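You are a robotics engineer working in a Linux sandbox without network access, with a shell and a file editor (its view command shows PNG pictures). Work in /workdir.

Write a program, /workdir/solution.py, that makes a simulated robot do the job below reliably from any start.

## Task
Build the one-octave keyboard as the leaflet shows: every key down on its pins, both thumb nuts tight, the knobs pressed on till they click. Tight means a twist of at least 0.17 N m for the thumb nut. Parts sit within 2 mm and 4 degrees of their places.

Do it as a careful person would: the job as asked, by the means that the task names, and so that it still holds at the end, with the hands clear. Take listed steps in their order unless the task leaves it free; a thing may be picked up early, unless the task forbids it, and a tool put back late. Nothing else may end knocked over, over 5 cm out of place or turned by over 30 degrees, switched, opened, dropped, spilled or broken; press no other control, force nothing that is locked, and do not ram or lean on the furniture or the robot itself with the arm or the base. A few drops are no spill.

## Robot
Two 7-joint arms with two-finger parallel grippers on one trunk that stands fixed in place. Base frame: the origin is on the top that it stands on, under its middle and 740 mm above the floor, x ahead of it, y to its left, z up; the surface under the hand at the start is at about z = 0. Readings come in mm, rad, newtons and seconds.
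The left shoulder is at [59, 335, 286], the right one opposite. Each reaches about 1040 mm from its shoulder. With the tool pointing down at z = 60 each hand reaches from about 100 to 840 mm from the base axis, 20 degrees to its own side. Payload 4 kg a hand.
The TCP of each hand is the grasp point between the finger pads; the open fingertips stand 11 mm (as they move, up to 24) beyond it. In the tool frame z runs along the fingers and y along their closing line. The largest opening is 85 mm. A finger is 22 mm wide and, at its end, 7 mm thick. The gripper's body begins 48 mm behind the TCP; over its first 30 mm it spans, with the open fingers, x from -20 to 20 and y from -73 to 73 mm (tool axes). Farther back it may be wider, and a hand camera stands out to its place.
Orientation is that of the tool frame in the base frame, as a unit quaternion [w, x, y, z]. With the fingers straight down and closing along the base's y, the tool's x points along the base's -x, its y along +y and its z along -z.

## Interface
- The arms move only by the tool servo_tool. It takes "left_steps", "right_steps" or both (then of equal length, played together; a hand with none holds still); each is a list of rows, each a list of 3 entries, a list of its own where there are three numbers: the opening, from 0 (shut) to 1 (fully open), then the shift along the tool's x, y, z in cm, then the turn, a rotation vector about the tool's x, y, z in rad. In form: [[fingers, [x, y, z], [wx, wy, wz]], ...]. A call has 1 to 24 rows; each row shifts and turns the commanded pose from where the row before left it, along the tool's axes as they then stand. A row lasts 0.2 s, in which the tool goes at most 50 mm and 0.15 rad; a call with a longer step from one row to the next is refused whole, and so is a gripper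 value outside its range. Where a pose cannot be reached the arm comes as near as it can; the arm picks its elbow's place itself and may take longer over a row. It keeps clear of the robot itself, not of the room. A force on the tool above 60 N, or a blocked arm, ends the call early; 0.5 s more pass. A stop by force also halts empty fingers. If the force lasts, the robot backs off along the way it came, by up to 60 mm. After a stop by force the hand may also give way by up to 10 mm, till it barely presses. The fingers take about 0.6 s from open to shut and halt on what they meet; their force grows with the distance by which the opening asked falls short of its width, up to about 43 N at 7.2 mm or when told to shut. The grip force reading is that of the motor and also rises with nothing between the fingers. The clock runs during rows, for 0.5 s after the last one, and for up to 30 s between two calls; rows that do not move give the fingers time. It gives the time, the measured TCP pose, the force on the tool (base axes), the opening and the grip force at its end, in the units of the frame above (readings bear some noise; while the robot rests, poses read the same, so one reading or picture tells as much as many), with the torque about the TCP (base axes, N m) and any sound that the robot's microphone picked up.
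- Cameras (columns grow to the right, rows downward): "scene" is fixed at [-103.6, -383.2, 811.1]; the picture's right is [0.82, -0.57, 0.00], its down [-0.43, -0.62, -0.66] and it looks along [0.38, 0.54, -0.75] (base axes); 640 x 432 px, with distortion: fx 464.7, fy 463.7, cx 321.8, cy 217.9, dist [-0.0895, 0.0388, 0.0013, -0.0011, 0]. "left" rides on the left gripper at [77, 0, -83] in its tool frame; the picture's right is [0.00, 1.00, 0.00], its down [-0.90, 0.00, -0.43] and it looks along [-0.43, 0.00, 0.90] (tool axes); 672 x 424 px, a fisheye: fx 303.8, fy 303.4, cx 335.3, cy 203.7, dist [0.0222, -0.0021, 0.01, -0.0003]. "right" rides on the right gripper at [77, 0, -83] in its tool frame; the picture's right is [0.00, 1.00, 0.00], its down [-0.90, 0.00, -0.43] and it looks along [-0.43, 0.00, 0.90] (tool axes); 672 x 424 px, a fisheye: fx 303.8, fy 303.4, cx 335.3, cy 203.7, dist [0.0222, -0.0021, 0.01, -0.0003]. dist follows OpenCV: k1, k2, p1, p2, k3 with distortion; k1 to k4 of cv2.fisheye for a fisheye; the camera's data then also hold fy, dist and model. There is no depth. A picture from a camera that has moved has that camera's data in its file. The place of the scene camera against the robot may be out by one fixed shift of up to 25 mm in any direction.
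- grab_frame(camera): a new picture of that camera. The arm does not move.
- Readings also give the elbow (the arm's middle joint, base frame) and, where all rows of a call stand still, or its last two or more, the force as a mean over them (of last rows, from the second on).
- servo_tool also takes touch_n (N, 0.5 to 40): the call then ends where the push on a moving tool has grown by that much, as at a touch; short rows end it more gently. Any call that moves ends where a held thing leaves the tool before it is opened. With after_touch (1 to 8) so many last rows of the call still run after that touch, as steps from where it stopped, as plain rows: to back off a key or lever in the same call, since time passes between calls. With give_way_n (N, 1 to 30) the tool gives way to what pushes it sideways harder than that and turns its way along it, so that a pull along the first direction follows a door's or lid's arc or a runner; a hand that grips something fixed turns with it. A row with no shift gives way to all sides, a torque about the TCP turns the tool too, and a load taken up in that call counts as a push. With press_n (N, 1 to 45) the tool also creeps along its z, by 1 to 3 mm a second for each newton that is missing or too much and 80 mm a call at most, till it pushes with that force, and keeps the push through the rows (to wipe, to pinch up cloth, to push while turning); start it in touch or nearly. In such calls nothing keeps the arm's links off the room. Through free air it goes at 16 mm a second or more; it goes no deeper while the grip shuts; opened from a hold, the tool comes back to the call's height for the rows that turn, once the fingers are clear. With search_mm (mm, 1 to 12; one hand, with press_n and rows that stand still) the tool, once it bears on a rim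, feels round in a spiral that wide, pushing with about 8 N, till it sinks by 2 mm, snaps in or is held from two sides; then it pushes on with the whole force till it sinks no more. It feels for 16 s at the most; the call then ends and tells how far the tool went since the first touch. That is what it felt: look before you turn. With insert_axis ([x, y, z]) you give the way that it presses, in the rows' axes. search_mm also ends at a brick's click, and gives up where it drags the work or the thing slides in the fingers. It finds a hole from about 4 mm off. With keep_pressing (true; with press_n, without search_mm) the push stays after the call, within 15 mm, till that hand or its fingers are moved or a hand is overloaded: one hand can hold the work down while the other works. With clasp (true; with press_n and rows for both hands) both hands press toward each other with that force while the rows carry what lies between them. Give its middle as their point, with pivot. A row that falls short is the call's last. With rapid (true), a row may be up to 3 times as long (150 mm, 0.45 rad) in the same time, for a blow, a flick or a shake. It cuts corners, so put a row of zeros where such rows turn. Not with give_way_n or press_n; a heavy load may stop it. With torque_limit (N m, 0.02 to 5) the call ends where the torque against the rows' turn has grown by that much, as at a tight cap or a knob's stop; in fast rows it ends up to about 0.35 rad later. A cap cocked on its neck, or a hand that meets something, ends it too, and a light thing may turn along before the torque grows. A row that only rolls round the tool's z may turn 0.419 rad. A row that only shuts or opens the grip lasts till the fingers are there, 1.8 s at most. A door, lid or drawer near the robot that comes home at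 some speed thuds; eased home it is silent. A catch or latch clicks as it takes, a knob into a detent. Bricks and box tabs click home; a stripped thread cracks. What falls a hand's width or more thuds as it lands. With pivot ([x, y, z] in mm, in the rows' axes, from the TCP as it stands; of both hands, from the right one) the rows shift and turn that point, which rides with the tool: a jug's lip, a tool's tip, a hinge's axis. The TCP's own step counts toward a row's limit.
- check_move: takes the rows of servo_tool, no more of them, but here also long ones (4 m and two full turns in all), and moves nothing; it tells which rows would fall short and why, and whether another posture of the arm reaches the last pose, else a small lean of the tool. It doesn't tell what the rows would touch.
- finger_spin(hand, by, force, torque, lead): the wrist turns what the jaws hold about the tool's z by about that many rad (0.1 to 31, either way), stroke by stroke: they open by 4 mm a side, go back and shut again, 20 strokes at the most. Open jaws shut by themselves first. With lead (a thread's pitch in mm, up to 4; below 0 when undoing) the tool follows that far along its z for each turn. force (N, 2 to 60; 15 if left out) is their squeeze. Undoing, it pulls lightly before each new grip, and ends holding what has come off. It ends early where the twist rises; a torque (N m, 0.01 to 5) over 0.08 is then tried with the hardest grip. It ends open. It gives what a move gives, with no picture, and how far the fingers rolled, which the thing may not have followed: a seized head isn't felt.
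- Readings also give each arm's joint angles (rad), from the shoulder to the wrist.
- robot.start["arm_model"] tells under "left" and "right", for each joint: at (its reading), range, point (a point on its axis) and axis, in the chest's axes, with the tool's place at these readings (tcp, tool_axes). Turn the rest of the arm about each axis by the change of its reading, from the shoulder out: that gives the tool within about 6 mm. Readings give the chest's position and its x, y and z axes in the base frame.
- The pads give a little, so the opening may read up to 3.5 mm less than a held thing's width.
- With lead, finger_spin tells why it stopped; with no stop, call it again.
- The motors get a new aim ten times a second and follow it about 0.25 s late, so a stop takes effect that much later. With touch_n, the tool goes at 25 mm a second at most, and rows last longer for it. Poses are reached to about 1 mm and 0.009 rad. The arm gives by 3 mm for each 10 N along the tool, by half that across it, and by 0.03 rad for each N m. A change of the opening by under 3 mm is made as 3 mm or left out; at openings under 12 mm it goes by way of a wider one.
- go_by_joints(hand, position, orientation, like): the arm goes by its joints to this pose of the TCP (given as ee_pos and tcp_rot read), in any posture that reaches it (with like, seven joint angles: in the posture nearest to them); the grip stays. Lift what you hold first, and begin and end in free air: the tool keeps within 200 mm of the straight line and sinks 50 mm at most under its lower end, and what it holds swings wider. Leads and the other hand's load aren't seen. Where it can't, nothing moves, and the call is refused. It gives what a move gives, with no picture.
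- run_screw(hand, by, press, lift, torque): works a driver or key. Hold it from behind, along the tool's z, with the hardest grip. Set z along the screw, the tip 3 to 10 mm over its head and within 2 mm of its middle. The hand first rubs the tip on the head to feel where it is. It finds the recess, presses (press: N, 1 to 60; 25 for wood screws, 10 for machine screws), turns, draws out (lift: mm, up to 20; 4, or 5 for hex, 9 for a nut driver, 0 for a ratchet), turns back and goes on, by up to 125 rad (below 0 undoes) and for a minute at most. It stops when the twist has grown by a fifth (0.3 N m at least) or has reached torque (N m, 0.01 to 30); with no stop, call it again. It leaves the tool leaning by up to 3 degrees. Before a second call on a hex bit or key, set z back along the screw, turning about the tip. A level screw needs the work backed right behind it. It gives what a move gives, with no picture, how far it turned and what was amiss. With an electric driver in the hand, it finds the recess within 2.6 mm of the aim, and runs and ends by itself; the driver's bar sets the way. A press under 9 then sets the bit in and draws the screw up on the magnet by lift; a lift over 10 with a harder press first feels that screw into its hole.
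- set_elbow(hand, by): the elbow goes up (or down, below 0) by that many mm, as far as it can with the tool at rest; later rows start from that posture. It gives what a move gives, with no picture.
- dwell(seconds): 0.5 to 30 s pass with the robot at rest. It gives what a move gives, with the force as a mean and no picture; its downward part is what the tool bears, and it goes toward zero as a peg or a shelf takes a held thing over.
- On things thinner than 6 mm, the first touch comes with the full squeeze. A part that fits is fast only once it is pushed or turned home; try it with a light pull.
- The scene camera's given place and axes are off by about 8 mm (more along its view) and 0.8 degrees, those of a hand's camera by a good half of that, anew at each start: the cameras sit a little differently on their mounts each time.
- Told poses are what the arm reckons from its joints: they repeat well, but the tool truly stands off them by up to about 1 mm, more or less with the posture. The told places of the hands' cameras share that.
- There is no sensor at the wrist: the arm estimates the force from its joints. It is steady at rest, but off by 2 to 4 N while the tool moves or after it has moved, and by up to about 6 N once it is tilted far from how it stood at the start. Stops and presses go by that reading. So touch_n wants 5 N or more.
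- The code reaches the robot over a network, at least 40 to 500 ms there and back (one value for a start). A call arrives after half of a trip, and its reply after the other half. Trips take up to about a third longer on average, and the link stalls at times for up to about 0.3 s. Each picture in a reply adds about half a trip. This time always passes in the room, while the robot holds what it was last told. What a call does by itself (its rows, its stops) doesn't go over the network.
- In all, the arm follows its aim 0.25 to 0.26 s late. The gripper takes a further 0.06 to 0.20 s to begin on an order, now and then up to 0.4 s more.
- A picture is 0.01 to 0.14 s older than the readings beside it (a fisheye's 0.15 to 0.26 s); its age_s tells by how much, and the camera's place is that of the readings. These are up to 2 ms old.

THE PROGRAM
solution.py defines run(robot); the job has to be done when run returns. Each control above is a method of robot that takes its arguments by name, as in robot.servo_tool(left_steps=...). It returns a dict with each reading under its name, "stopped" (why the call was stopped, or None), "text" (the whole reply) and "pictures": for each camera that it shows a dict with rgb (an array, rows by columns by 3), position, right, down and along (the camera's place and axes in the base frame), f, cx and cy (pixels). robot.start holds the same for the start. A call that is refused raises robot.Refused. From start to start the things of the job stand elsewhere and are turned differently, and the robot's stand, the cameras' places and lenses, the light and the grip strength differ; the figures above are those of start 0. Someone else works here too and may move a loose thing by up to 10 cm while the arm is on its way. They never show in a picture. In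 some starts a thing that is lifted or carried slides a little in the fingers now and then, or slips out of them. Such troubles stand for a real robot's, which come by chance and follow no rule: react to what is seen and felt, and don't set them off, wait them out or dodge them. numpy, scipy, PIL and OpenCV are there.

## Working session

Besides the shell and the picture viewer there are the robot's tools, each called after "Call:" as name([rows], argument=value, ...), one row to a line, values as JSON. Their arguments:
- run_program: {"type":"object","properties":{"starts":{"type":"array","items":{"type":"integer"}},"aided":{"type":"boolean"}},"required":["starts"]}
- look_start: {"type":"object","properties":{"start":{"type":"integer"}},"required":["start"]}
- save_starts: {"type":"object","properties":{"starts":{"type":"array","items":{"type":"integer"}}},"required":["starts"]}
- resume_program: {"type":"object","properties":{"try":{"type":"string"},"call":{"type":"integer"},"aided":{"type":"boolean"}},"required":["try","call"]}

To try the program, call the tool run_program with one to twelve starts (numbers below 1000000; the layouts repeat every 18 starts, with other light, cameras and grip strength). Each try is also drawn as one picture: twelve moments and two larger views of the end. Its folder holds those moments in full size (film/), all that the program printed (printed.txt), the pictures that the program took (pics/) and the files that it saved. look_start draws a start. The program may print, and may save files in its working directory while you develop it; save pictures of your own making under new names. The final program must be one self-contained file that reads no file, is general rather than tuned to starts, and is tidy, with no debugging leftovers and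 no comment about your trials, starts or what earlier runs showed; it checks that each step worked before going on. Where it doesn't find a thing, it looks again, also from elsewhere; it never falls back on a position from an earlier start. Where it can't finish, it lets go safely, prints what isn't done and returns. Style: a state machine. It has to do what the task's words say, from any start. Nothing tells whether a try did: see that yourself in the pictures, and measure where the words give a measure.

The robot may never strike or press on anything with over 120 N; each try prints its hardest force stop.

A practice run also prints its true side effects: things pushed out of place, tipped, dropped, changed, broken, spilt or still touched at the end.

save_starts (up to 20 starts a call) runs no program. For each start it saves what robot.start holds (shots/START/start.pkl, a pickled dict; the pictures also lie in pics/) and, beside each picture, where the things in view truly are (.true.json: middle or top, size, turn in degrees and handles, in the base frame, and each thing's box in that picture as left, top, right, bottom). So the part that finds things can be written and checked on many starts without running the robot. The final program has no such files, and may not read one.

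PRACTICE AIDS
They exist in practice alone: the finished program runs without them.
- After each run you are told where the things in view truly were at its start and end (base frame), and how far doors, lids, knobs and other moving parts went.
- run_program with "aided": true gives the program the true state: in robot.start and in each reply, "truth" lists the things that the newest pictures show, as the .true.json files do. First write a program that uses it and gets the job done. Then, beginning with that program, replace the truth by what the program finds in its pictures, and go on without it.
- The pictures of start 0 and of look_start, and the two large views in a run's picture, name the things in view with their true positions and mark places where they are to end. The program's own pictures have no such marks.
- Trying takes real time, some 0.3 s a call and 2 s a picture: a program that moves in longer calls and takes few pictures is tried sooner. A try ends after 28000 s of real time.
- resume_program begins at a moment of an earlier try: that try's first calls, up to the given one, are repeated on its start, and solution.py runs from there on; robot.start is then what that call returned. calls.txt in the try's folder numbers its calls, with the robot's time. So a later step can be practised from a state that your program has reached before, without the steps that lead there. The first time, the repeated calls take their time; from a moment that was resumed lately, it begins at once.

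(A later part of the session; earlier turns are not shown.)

```bash
cd /workdir && wc -l src/*.py && cat dev/build.sh && ls runs | tail -20
```

```text
   82 src/a_geom.py
  291 src/b_vision.py
  201 src/c_models.py
   22 src/d_calib.py
  175 src/e_arm.py
  357 src/f_find.py
  209 src/g_plan.py
  516 src/h_job.py
 1853 total
#!/bin/bash
cd /workdir; cat src/*.py dev/persist.py dev/devlog.py "$@" > solution.py; python -c "import ast;ast.parse(open('solution.py').read())"; python -m pyflakes solution.py 2>/dev/null | grep -v redefinition | head
009_start120
009_start121
009_start122
009_start123
009_start124
009_start125
010_start0
010_start1
010_start4
010_start5
011_start0
011_start1
011_start15
011_start3
011_start4
011_start6
011_start7
011_start8
011_start9
012_start0
```

```bash
cd /workdir && cat src/a_geom.py src/b_vision.py
```

```text
import math
import re
from dataclasses import dataclass, field, replace
from functools import cached_property, lru_cache
from itertools import product

import cv2
import numpy as np
from scipy.spatial.transform import Rotation

# ---------------------------------------------------------------- poses


def vec(*values):
    return np.array(values, float)


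def rot(vector):
    return cv2.Rodrigues(np.asarray(vector, float))[0]


def rotvec(matrix):
    return Rotation.from_matrix(matrix).as_rotvec()


def wrap(angle):
    return (angle + math.pi) % (2 * math.pi) - math.pi


def norm(v):
    return np.linalg.norm(v, axis=-1)


def unit(v):
    return v / np.maximum(norm(v), 1e-12)[..., None]


class Pose:
    """A rigid placement: rotation R and position p (mm)."""

    def __init__(self, p=(0, 0, 0), R=None):
        self.p = np.array(p, float)
        self.R = np.eye(3) if R is None else np.array(R, float)

    @staticmethod
    def flat(x, y, z=0.0, yaw=0.0):
        return Pose((x, y, z), rot((0, 0, yaw)))

    def __matmul__(self, other):
        return Pose(self(other.p), self.R @ other.R)

    def __call__(self, points):
        return np.asarray(points, float) @ self.R.T + self.p

    def inv(self):
        return Pose(-self.R.T @ self.p, self.R.T)

    def nudged(self, twist):
        """Shifted and turned along its own axes."""
        return self @ Pose(twist[:3], rot(twist[3:]))

    def twist_to(self, other):
        step = self.inv() @ other
        return np.r_[step.p, rotvec(step.R)]

    def shifted(self, by):
        return Pose(self.p + by, self.R)

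    def raised(self, by):
        return self.shifted((0, 0, by))

    def backed(self, by):
        """Drawn back along its own z."""
        return self.shifted(-by * self.R[:, 2])

    @property
    def yaw(self):
        return math.atan2(self.R[1, 0] - self.R[0, 1], self.R[0, 0] + self.R[1, 1])

    @property
    def tilt(self):
        return math.acos(min(1.0, max(-1.0, self.R[2, 2])))


# ---------------------------------------------------------------- cameras and edge fitting

CAMERA_MOUNT = Pose((77, 0, -83), np.array([[0, -0.9032, -0.4292], [1, 0, 0], [0, -0.4292, 0.9032]]))
PAD_LENGTH = 37.5


def tip_reach(gap):
    """How far the fingertips stand beyond the TCP at this opening."""
    return 24.1 - 13.0 * (gap / 85.0) ** 2.8


def hand_blocks(gap):
    """Boxes (tool frame) that enclose the gripper as its own camera sees it."""
    tip, half = tip_reach(gap), gap / 2
    sizes = [(12, half - 0.8, half + 8.5, tip - 40, tip + 1), (14, half + 1, half + 17, tip - 64, tip - 4),
             (20, min(half, 22) + 6, half + 37, -90, tip - 31), (36, 0, 60, -130, -66)]
    right = [[(-x, y0, z0), (x, y1, z1)] for x, y0, y1, z0, z1 in sizes]
    left = [[(-x, -y1, z0), (x, -y0, z1)] for x, y0, y1, z0, z1 in sizes]
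    return np.array(right + left, float)


def blocked(points, eye, blocks, inset=0.0):
    """Which points are hidden from the eye by one of the boxes."""
    if len(blocks) == 0:
        return np.zeros(len(points), bool)
    way = eye - points
    way = np.where(abs(way) < 1e-9, 1e-9, way)[:, None]
    a = (blocks[None, :, 0] + inset - points[:, None]) / way
    b = (blocks[None, :, 1] - inset - points[:, None]) / way
    enter, leave = np.minimum(a, b).max(2), np.maximum(a, b).min(2)
    return ((enter < leave) & (leave > 0) & (enter < 1)).any(1)


class View:
    """A picture of a hand's fisheye camera and where it was taken."""

    def __init__(self, picture, tool, mount, gap):
        self.picture, self.image = picture, np.asarray(picture["rgb"], np.float32)
        self.focal = vec(picture["f"], picture["fy"])
        self.centre = vec(picture["cx"], picture["cy"])
        self.dist = np.array(picture["dist"], float)
        self.tool, self.gap = tool, gap
        self.camera = tool @ mount

    @cached_property
    def tones(self):
        """For each pixel: how red, how blue and how bright it is (logarithms), and whether it shows the room."""
        height, width = self.image.shape[:2]
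        pixels = np.stack(np.meshgrid(np.arange(2, width, 4), np.arange(2, height, 4)), -1).reshape(-1, 2)
        clear = self.inside(pixels) & ~self.behind_hand(self.camera.p + 400 * self.rays(pixels))
        clear = cv2.erode(clear.reshape(-1, len(range(2, width, 4))).astype(np.float32), np.ones((3, 3)))
        red, green, blue = cv2.split(np.log(self.image + 6))
        return cv2.merge([red - green, blue - green, (red + green + blue) / 3, cv2.resize(clear, (width, height))])

    def bend(self, angle):
        k, sq = self.dist, angle * angle
        return 1 + sq * (k[0] + sq * (k[1] + sq * (k[2] + sq * k[3])))

    def project(self, points):
        q = (np.asarray(points, float) - self.camera.p) @ self.camera.R
        off = np.maximum(np.hypot(q[..., 0], q[..., 1]), 1e-9)
        angle = np.minimum(np.arctan2(off, q[..., 2]), 1.5)
        return q[..., :2] * (angle * self.bend(angle) / off)[..., None] * self.focal + self.centre

    def rays(self, pixels):
        q = (np.asarray(pixels, float) - self.centre) / self.focal
        radius = np.maximum(norm(q), 1e-9)
        angle = radius
        for _ in range(6):
            angle = radius / self.bend(angle)
        local = np.concatenate([q * (np.sin(angle) / radius)[..., None], np.cos(angle)[..., None]], -1)
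        return local @ self.camera.R.T

    def at_height(self, pixels, z):
        rays = self.rays(pixels)
        return self.camera.p + rays * ((z - self.camera.p[2]) / np.minimum(rays[..., 2], -1e-3))[..., None]

    def inside(self, pixels, margin=4):
        height, width = self.image.shape[:2]
        return ((pixels[..., 0] > margin) & (pixels[..., 0] < width - 1 - margin) & (pixels[..., 1] > margin)
                & (pixels[..., 1] < height - 1 - margin) & (norm(pixels - self.centre) < 1.06 * self.focal[0]))

    def behind_hand(self, points):
        back = self.tool.inv()
        return blocked(back(points), back(self.camera.p), hand_blocks(self.gap))

    def sample(self, pixels, image=None):
        grid = np.atleast_3d(pixels[None] if pixels.ndim == 2 else pixels).astype(np.float32)
        out = cv2.remap(self.image if image is None else image, grid[..., 0], grid[..., 1], cv2.INTER_LINEAR,
                        borderMode=cv2.BORDER_REPLICATE)
        return out[0] if pixels.ndim == 2 else out


PLAIN, REDNESS = 0, 1


class Shape:
    """A rigid thing as points along its edges, and as boxes that hide what lies behind it."""

    def __init__(self, spacing=2.5, of_hand=False):
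        self.spacing, self.of_hand = spacing, of_hand
        self.edges = np.zeros((0, 16))
        self.blocks = np.zeros((0, 2, 3))

    def add(self, points, along, face_a, face_b, radius=0.0, crease=True, colour=PLAIN, side=0):
        rows = np.zeros((len(points), 16))
        rows[:, 0:3], rows[:, 3:6], rows[:, 6:9], rows[:, 9:12] = points, along, face_a, face_b
        rows[:, 12:] = radius, crease and not radius, colour, side
        self.edges = np.vstack([self.edges, rows])

    def line(self, a, b, face_a, face_b, margin=1.0, **style):
        a, b = vec(*a), vec(*b)
        length = norm(b - a)
        if length > 2 * margin + 0.5:
            count = max(1, round((length - 2 * margin) / self.spacing))
            steps = margin + (np.arange(count) + 0.5) * (length - 2 * margin) / count
            self.add(a + steps[:, None] * (b - a) / length, (b - a) / length, face_a, face_b, **style)

    def block(self, low, high):
        self.blocks = np.concatenate([self.blocks, [np.sort([low, high], axis=0)]])

    def prism(self, outline, start, end, axis=2, **style):
        """A counter-clockwise outline drawn out along an axis."""
        def place(a, b, c):
            return np.roll(vec(a, b, c), axis - 2)
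        corners = np.array(outline, float)
        sides = unit(np.roll(corners, -1, 0) - corners)
        normals = [place(s[1], -s[0], 0) for s in sides]
        for i, (a, b) in enumerate(zip(corners, np.roll(corners, -1, 0))):
            self.line(place(*a, start), place(*b, start), normals[i], place(0, 0, -1), **style)
            self.line(place(*a, end), place(*b, end), normals[i], place(0, 0, 1), **style)
            if sides[i - 1] @ (sides[i][1], -sides[i][0]) > 0:
                self.line(place(*a, start), place(*a, end), normals[i - 1], normals[i], **style)

    def box(self, low, high, radius=0.0, **style):
        low, high = np.sort([low, high], axis=0)
        self.block(low + 0.6 * radius, high - 0.6 * radius)
        (x0, y0, z0), (x1, y1, z1) = low + radius, high - radius
        self.prism([(x0, y0), (x1, y0), (x1, y1), (x0, y1)], z0, z1, radius=radius, **style)

    def rod(self, x, y, radius, z0, z1, **style):
        for side in (-1, 1):
            self.line((x, y, z0), (x, y, z1), 0, 0, margin=0, radius=radius, side=side, **style)

    def ring(self, x, y, z, radius, up=1, hole=False, count=32, **style):
        angles = (np.arange(count) + 0.5) * 2 * math.pi / count
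        out = np.c_[np.cos(angles), np.sin(angles), np.zeros(count)]
        self.add((x, y, z) + radius * out, np.cross((0, 0, 1), out), (0, 0, up), (0, 0, up) if hole else out, **style)

    def joined(self, other, shift):
        shape = Shape()
        shape.edges = np.vstack([self.edges, other.edges + np.r_[shift, np.zeros(13)]])
        shape.blocks = np.concatenate([self.blocks, other.blocks + shift])
        return shape

    def outline(self, eye):
        """The edge points that show from the eye (own frame), their directions and their rows."""
        rows = self.edges
        points, along, face_a, face_b = rows[:, 0:3], rows[:, 3:6], rows[:, 6:9], rows[:, 9:12]
        radius, crease, side = rows[:, 12], rows[:, 13] > 0, rows[:, 15]
        sight = unit(eye - points)
        facing_a, facing_b = (face_a * sight).sum(1), (face_b * sight).sum(1)
        across = unit(np.cross(along, sight))
        sign = np.where(side != 0, side, np.sign((across * (face_a + face_b)).sum(1)))
        points = points + across * (sign * radius)[:, None]
        shows = (side != 0) | (facing_a * facing_b < 0) | (crease & (facing_a > 0.12) & (facing_b > 0.12))
        shows &= abs((along * sight).sum(1)) < 0.95
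        index = np.flatnonzero(shows)
        index = index[~blocked(points[index], eye, self.blocks, 0.25)]
        return points[index], along[index], index


def find_edges(view, pixels, normals, colours, reach):
    """For each point, the offset along its normal to the best edge near it, and that edge's strength."""
    steps = np.arange(-reach - 2.5, reach + 2.51, 0.5)
    line = pixels[:, None] + normals[:, None] * steps[None, :, None]
    along = normals[:, None, ::-1] * (1, -1)
    profile = sum(view.sample(line + k * along) for k in (-1.2, 0, 1.2)) / 3
    profile = 16 * np.sqrt(profile + 8)
    red = colours == REDNESS
    profile[red] = (profile[red, :, 0] - profile[red, :, 1])[..., None] * 0.8
    slope = norm(2 * (profile[:, 4:] - profile[:, :-4]) + 2 * (profile[:, 3:-1] - profile[:, 1:-3])) / 6
    steps = steps[3:-3]
    before, here, after = slope[:, :-2], slope[:, 1:-1], slope[:, 2:]
    merit = np.where((here > before) & (here >= after), np.sqrt(here) * np.exp(-1.5 * (steps / reach) ** 2), 0)
    best = np.arange(len(pixels)), merit.argmax(1)
    curve = np.minimum(before[best] - 2 * here[best] + after[best], -1e-6)
    offset = steps[best[1]] + np.clip(0.25 * (before[best] - after[best]) / curve, -0.25, 0.25)
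    return offset, np.where(merit[best] > 0, here[best], 0)


@dataclass
class Edges:
    """Edge points of a shape (own frame) matched with points of a picture."""
    view: View
    points: np.ndarray
    normals: np.ndarray
    found: np.ndarray
    trust: np.ndarray
    index: np.ndarray

    def misses(self, pose):
        return ((self.view.project(pose(self.points)) - self.found) * self.normals).sum(1)


def match_edges(view, shape, pose, reach, others=()):
    points, along, index = shape.outline(pose.inv()(view.camera.p))
    world = pose(points)
    pixels = view.project(world)
    keep = view.inside(pixels)
    if not shape.of_hand:
        keep &= ~view.behind_hand(world)
    for other, place in others:
        back = place.inv()
        keep &= ~blocked(back(world), back(view.camera.p), other.blocks, -0.8)
    points, along, index, pixels = points[keep], along[keep], index[keep], pixels[keep]
    if len(points) == 0:
        return Edges(view, points, pixels, pixels, np.zeros(0), index)
    normals = unit(view.project(pose(points + 0.1 * along)) - pixels)[:, ::-1] * (-1, 1)
    offset, strength = find_edges(view, pixels, normals, shape.edges[index, 14], reach)
    trust = np.clip((strength - 2.5) / 5, 0, 1)
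    return Edges(view, points, normals, pixels + normals * offset[:, None], trust, index)


@dataclass
class Fit:
    pose: Pose
    support: float      # share of the edge points in view that lie on an edge of the picture
    count: int          # how many do


def adjust(terms, sigma, reaches, start=None):
    """Finds the unknowns (zero, give or take sigma) that put the shapes' edges on those in the pictures.

    Each term is a view, a shape, a function from the unknowns to the shape's pose, and what may hide it.
    """
    sigma = np.array(sigma, float)
    x = np.zeros(len(sigma)) if start is None else start / sigma
    eye = np.eye(len(sigma))
    for reach in reaches:
        matches = [(match_edges(view, shape, place(x * sigma), reach, others), place)
                   for view, shape, place, others in terms]

        def misses(at):
            return np.concatenate([match.misses(place(at * sigma)) for match, place in matches])
        base = misses(x)
        trust = np.concatenate([match.trust for match, _ in matches])
        jacobian = np.array([(misses(x + 1e-3 * probe) - base) * 1e3 for probe in eye]).T
        step = np.zeros(len(sigma))
        for scale in np.geomspace(0.6, 0.25, 6) * reach:
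            weight = trust / (1 + ((base + jacobian @ step) / scale) ** 2) ** 2 / max(1.0, 0.3 * reach) ** 2
            step = -np.linalg.solve(jacobian.T @ (jacobian * weight[:, None]) + eye, jacobian.T @ (weight * base) + x)
        x = x + step
    good = trust * (abs(base + jacobian @ step) < 0.9)
    return x * sigma, good.sum() / max(len(good), 1), int(good.sum())


def fit_shape(views, shape, guess, sigma, reaches=(8, 5, 3, 2), others=(), start=None):
    """Moves a shape from a guess (good to sigma, own axes) until it matches the pictures."""
    terms = [(view, shape, guess.nudged, others) for view in views]
    twist, support, count = adjust(terms, sigma, reaches, None if start is None else guess.twist_to(start))
    return Fit(guess.nudged(twist), support, count)


def scan_shape(views, shape, guess, sigma, others=(), tries=800):
    """Of many poses around a guess, the one whose edges fall on the most contrast."""
    twists = np.random.default_rng(0).normal(size=(tries, 6)) * sigma
    turns = guess.R @ Rotation.from_rotvec(twists[:, 3:]).as_matrix()
    score = np.zeros(tries)
    for view in views:
        match = match_edges(view, shape, guess, 2, others)
        if len(match.points):
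            pixels = view.project(match.points @ turns.transpose(0, 2, 1) + guess(twists[:, None, :3]))
            one, other = (view.sample(pixels + way * match.normals, view.tones) for way in (-1.5, 1.5))
            score += np.minimum(norm((one - other)[..., :3]), 0.3).sum(1)
    return guess.nudged(twists[score.argmax()])


def merit(views, shape, pose, others=()):
    """The share of a shape's edges that show in the pictures, beyond what chance gives at that spot.

    Its ends count as much as its sides.
    """
    def share(place):
        matches = [match_edges(view, shape, place, 2, others) for view in views]
        shown = np.concatenate([match.trust * (abs(match.misses(place)) < 0.9) for match in matches])
        lengthwise = np.concatenate([abs(shape.edges[match.index, 4]) > 0.7 for match in matches])
        return np.mean([shown[group].sum() / (group.sum() + 4) for group in (lengthwise, ~lengthwise)])
    return share(pose) - np.mean([share(pose.nudged(vec(x, y, 0, 0, 0, 0))) for x in (-5, 5) for y in (-5, 5)])
```

```bash
cd /workdir && cat src/c_models.py src/d_calib.py
```

```text
# ---------------------------------------------------------------- the kit, in mm
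# Every part has its origin under its middle, x toward the player's right and y toward the rear.

PITCH = 23.5
WHITE_PLACES = [(k - 3.5) * PITCH for k in range(8)]
BLACK_PLACES = [k * PITCH for k in (-3, -2, 0, 1, 2)]
STUD_PLACES, SHAFT_PLACES, POST_ROW = (-96.0, 96.0), (-46.0, 0.0, 46.0), 64.0
WHITE_PIN_ROW, BLACK_PIN_ROW, REAR_PIN_ROW = -60.0, -22.0, 35.8
FELT_TOP, BLOCK_TOP, POST_TOP = 17.2, 40.6, 60.5
WHITE_HOLE, BLACK_HOLE, PANEL_HOLES = 54.0, 30.7, 9.0
PANEL_THICKNESS, NUT_HEIGHT, KNOB_HEIGHT = 6.0, 14.0, 17.0
THREAD_PITCH = 1.0
X, Y, Z = np.eye(3)


def case_shape():
    shape = Shape(3.0)
    shape.box((-94.5, -83.3, 0), (94.5, 83.5, 15.7))
    shape.box((-94.5, 48.8, 15.7), (94.5, 83.5, BLOCK_TOP))
    rows = shape.edges
    shape.edges = rows[(abs(rows[:, 3]) > 0.9) & (rows[:, 2] > 1) & ~((rows[:, 1] > 0) & (rows[:, 2] < 20))]
    for front, rear in ((-70, -50), (-30, -14), (26, 46)):
        for y, way in ((front, -1), (rear, 1)):
            shape.line((-92, y, FELT_TOP), (92, y, FELT_TOP), way * Y, Z, crease=False, colour=REDNESS)
            shape.line((-92, y, 15.7), (92, y, 15.7), way * Y, -Z, crease=False, colour=REDNESS)
    for side in (-1, 1):
        shape.box((side * 94.5, -85.7, 2.5), (side * 111, 25, 23.4), radius=2.7)
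        shape.box((side * 94.5, 25, 2.5), (side * 111, 86.3, 40.7), radius=2.7)
        for front, rear in ((-83, -72), (-48, -32), (-11, 24)):
            shape.line((side * 94.5, front, 15.7), (side * 94.5, rear, 15.7), Z, -side * X, colour=REDNESS)
    for x in STUD_PLACES:
        shape.rod(x, POST_ROW, 3.1, 43, 58)
    for x in SHAFT_PLACES:
        shape.rod(x, POST_ROW - 0.3, 2.4, 43, 58)
    shape.spacing = 1.5
    for places, row in ((WHITE_PLACES, WHITE_PIN_ROW), (BLACK_PLACES, BLACK_PIN_ROW)):
        for x in places:
            shape.rod(x, row, 1.5, 18.5, 23, colour=REDNESS)
            shape.rod(x, REAR_PIN_ROW, 1.5, 18.5, 25, colour=REDNESS)
    return shape


def white_shape(left_notch, right_notch):
    shape = Shape(2.0)
    head, notch, end = 11.4, -19, 64
    left, right = -5.75 if left_notch else -head, 5.75 if right_notch else head
    shape.prism([(-head, -end), (head, -end)] + [(head, notch), (right, notch)] * right_notch
                + [(right, end), (left, end)] + [(left, notch), (-head, notch)] * left_notch, 1, 16)
    shape.block((-head, -end, 0), (head, notch, 16))
    shape.block((left, -end, 0), (right, end, 16))
    shape.ring(0, WHITE_HOLE, 16, 1.8, hole=True, count=12)
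    for y in (WHITE_HOLE, WHITE_HOLE - REAR_PIN_ROW + WHITE_PIN_ROW):
        shape.ring(0, y, 0, 1.8, up=-1, hole=True, count=12)
    return shape


def black_shape():
    shape = Shape(2.0)
    body, ridge, end, front, rear, low, top = 5.3, 4.85, 40.4, -35.2, 17.7, 16, 28
    slope = unit(vec(0, low - top, front + end))
    for way in (-1, 1):
        x, r, flank = way * body, way * ridge, unit(vec(way * (top - low), 0, body - ridge))
        shape.line((x, -end, 1), (x, end, 1), way * X, -Z)
        shape.line((x, rear, low), (x, end, low), way * X, Z)
        shape.line((r, front, top), (r, rear, top), flank, Z)
        shape.line((x, -end, 0), (x, -end, low), way * X, -Y)
        shape.line((x, end, 0), (x, end, low), way * X, Y)
        shape.line((x, -end, low), (r, front, top), flank, slope)
        shape.line((x, rear, low), (r, rear, top), flank, Y)
        shape.line((x, -end, low), (x, rear, low), way * X, flank, crease=False)
        shape.line((-body, way * end, 1), (body, way * end, 1), way * Y, -Z)
    shape.line((-body, end, low), (body, end, low), Y, Z)
    shape.line((-body, -end, low), (body, -end, low), -Y, slope)
    shape.line((-ridge, front, top), (ridge, front, top), slope, Z)
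    shape.line((-ridge, rear, top), (ridge, rear, top), Y, Z)
    shape.block((-body, -end, 0), (body, end, low))
    shape.block((-ridge, front, 0), (ridge, rear, top))
    shape.ring(0, BLACK_HOLE, low, 1.8, hole=True, count=12)
    return shape


def panel_shape():
    shape = Shape(3.0)
    shape.box((-111, -29, 0), (111, 29, PANEL_THICKNESS))
    for places, radius in ((STUD_PLACES, 3.3), (SHAFT_PLACES, 3.1)):
        for x in places:
            shape.ring(x, PANEL_HOLES, PANEL_THICKNESS, radius, hole=True, count=16)
    return shape


def round_shape(radius, bottom, rim, mark_radius, mark_height):
    """An upright cylinder with a round mark on its top."""
    shape = Shape(2.0)
    shape.ring(0, 0, rim, radius)
    shape.ring(0, 0, bottom, radius, up=-1)
    shape.rod(0, 0, radius, bottom + 0.5, rim - 0.5)
    shape.ring(0, 0, mark_height, mark_radius, hole=True, count=round(4 * mark_radius))
    shape.block((-0.7 * radius, -0.7 * radius, bottom), (0.7 * radius, 0.7 * radius, rim))
    return shape


def pads_shape():
    """The open finger pads, in the tool's frame."""
    shape = Shape(1.5, of_hand=True)
    for way in (-1, 1):
        shape.box((-10.9, way * 42.8, -26.55), (10.9, way * 49.55, 10.9), crease=False)
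    return shape


CASE, PANEL, BLACK, PADS = case_shape(), panel_shape(), black_shape(), pads_shape()
NUT, KNOB = round_shape(11.8, 6, NUT_HEIGHT, 2.9, NUT_HEIGHT), round_shape(9.95, 1, 16.4, 7.3, KNOB_HEIGHT)


# The ways a part can lie: with its +x, -x, +y, -y, +z or -z upward.
RESTS = [rot(axis * quarters * math.pi / 2) for axis, quarters in ((Y, -1), (Y, 1), (X, 1), (X, -1), (X, 0), (Y, 2))]


@dataclass(eq=False)
class Kind:
    """A sort of part and how it is handled."""
    name: str
    shape: Shape
    colour: str
    size: tuple
    holds: list             # where it is gripped from above, best first: x, y, height of the fingertips, width
    across: int             # the axis that the fingers then close along
    top: tuple = ()         # where it is pressed down
    entry: float = 0.0      # how high over its seat it meets its pins or posts
    caught: float = 0.0     # how high over its seat they all guide it
    pinches: tuple = ()     # where it is gripped to turn it over: axis, spot, width
    turns: tuple = (9, 9, 9, 9, 0, 9)   # how far each of the rests is from upright
    round: bool = False

    @property
    def middle(self):
        return vec(0, 0, self.size[2] / 2)

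    def drop(self, turn):
        """How far the part reaches below its origin when it is so turned."""
        up = turn[..., 2, :]
        return abs(up) @ self.size / 2 - up @ self.middle


def white_kind(left_notch, right_notch):
    x, width = 2.8 * (left_notch - right_notch), 22.4 - 5.6 * (left_notch + right_notch)
    holds = [(x, 15, 9, width), (x, -3, 9, width), (0, -38, 9, 22.4), (x, 30, 9, width)]
    pinches = [(axis, (x, y, 8), 16 if axis else width) for axis in (0, 2) for y in (5, 30, 50)]
    return Kind("white key", white_shape(left_notch, right_notch), "white", (22.5, 128, 16), holds, 0, (x, 8, 16), 22, 10,
                pinches + [(0, (0, -40, 8), 22.4), (2, (0, -40, 8), 16)], (2, 2, 1, 1.5, 0, 2))


def round_kind(name, shape, colour, width, height, entry, caught, waist):
    return Kind(name, shape, colour, (width, width, height), [(0, 0, 4, width)], 0, (0, 0, height), entry, caught,
                [(0, (0, 0, waist), width)], (1, 1, 1, 1, 0, 2), round=True)


WHITE_KINDS = C_KEY, D_KEY, E_KEY, TOP_KEY = [white_kind(*notches) for notches in ((0, 1), (1, 1), (1, 0), (0, 0))]
BLACK_KIND = Kind("black key", BLACK, "black", (10.6, 80.8, 28), [(0, y, 20, 10.5) for y in (-6, -20, 6)], 0, (0, 0, 28),
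                  22, 10, [(1, (0, 0, 8), 80.5), (2, (0, -8, 14), 28), (0, (0, -22, 14), 10.5), (0, (0, 8, 14), 10.5)],
                  (1, 1, 1.5, 1.5, 0, 2))
PANEL_KIND = Kind("panel", PANEL, "green", (222, 58, PANEL_THICKNESS), [(x, 0, 1, 58) for x in (-23.5, 0, 23.5)], 1,
                  (-23, 6, PANEL_THICKNESS), 20, 15)
NUT_KIND = round_kind("thumb nut", NUT, "yellow", 23.6, NUT_HEIGHT, 14, 9, 9.5)
KNOB_KIND = round_kind("knob", KNOB, "orange", 19.8, KNOB_HEIGHT, 13, 6, 8.5)
CASE_KIND = Kind("case", CASE, "red", (222, 172, BLOCK_TOP), [(x, 68, 29, 34.7) for x in (-23, 23, -71, 71)], 1)


@dataclass(eq=False)
class Step:
    """A part of the leaflet and its seat in the case."""
    name: str
    kind: Kind
    seat: Pose


STEPS = ([Step("white key " + note, kind, Pose((x, REAR_PIN_ROW - WHITE_HOLE, FELT_TOP)))
          for note, kind, x in zip("C D E F G A B C'".split(), (C_KEY, D_KEY, E_KEY, C_KEY, D_KEY, D_KEY, E_KEY, TOP_KEY),
                                   WHITE_PLACES)]
         + [Step(f"black key {note}#", BLACK_KIND, Pose((x, REAR_PIN_ROW - BLACK_HOLE, FELT_TOP)))
            for note, x in zip("CDFGA", BLACK_PLACES)]
         + [Step("panel", PANEL_KIND, Pose((0, POST_ROW - PANEL_HOLES, 41.0)))]
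         + [Step(side + " thumb nut", NUT_KIND, Pose((x, POST_ROW, 47.0)))
            for side, x in zip(("left", "right"), STUD_PLACES)]
         + [Step(label + " knob", KNOB_KIND, Pose((x, POST_ROW, 48.0)))
            for label, x in zip(("pitch", "tone", "level"), SHAFT_PLACES)])


def solid(*boxes):
    shape = Shape()
    for low, high in boxes:
        shape.block(low, high)
    return shape


PINS = solid(*[((-86, row - 4, 0), (86, row + 4, top))
               for row, top in ((WHITE_PIN_ROW, 29), (BLACK_PIN_ROW, 29), (REAR_PIN_ROW, 39))],
             *[((x - 4, POST_ROW - 4, 0), (x + 4, POST_ROW + 4, POST_TOP)) for x in STUD_PLACES + SHAFT_PLACES])
TRUNK = solid(((-70, -70, 0), (58, 70, 15)), ((-70, -45, 0), (45, 45, 800)),
              ((15, 285, 0), (105, 375, 340)), ((15, -375, 0), (105, -285, 340)))


def calibrate(views, case):
    """The camera's true place on its hand, and the case's pose, from views of the case and of the open pads."""
    sigma = np.r_[6, 6, 1, 0.004, 0.004, 0.04, 4, 4, 4, 0.008, 0.008, 0.008,
                  np.tile((0.3, 0.3, 0.3, 0.001, 0.001, 0.001), len(views))]
    mount = views[0].tool.inv() @ views[0].camera
    x = np.zeros(len(sigma))

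    def case_term(i, view):
        return view, CASE, lambda at: (view.camera @ mount.nudged(at[6:12] + at[12 + 6 * i:18 + 6 * i]).inv()
                                       @ view.tool.inv() @ case.nudged(at[:6])), ()
    for i, view in enumerate(views):
        fits = [fit_shape([view], CASE, case, (10, 10, 6, 0.015, 0.015, 0.05), (16, 12, 9, 6, 4, 3),
                          start=case.shifted((dx, dy, 0))) for dx in (-9, 0, 9) for dy in (-9, 0, 9)]
        seen = max(fits, key=lambda fit: fit.support).pose
        x[12 + 6 * i:18 + 6 * i] = view.camera.twist_to(case @ seen.inv() @ view.camera)
    terms = [case_term(i, view) for i, view in enumerate(views)]
    x, _, _ = adjust(terms, sigma, (3, 3, 3), x)
    terms += [(view, PADS, lambda at, view=view: view.camera @ mount.nudged(at[6:12]).inv(), ()) for view in views]
    x, support, _ = adjust(terms, sigma, (5, 3, 2, 2), x)
    return mount.nudged(x[6:12]), case.nudged(x[:6]), support
```

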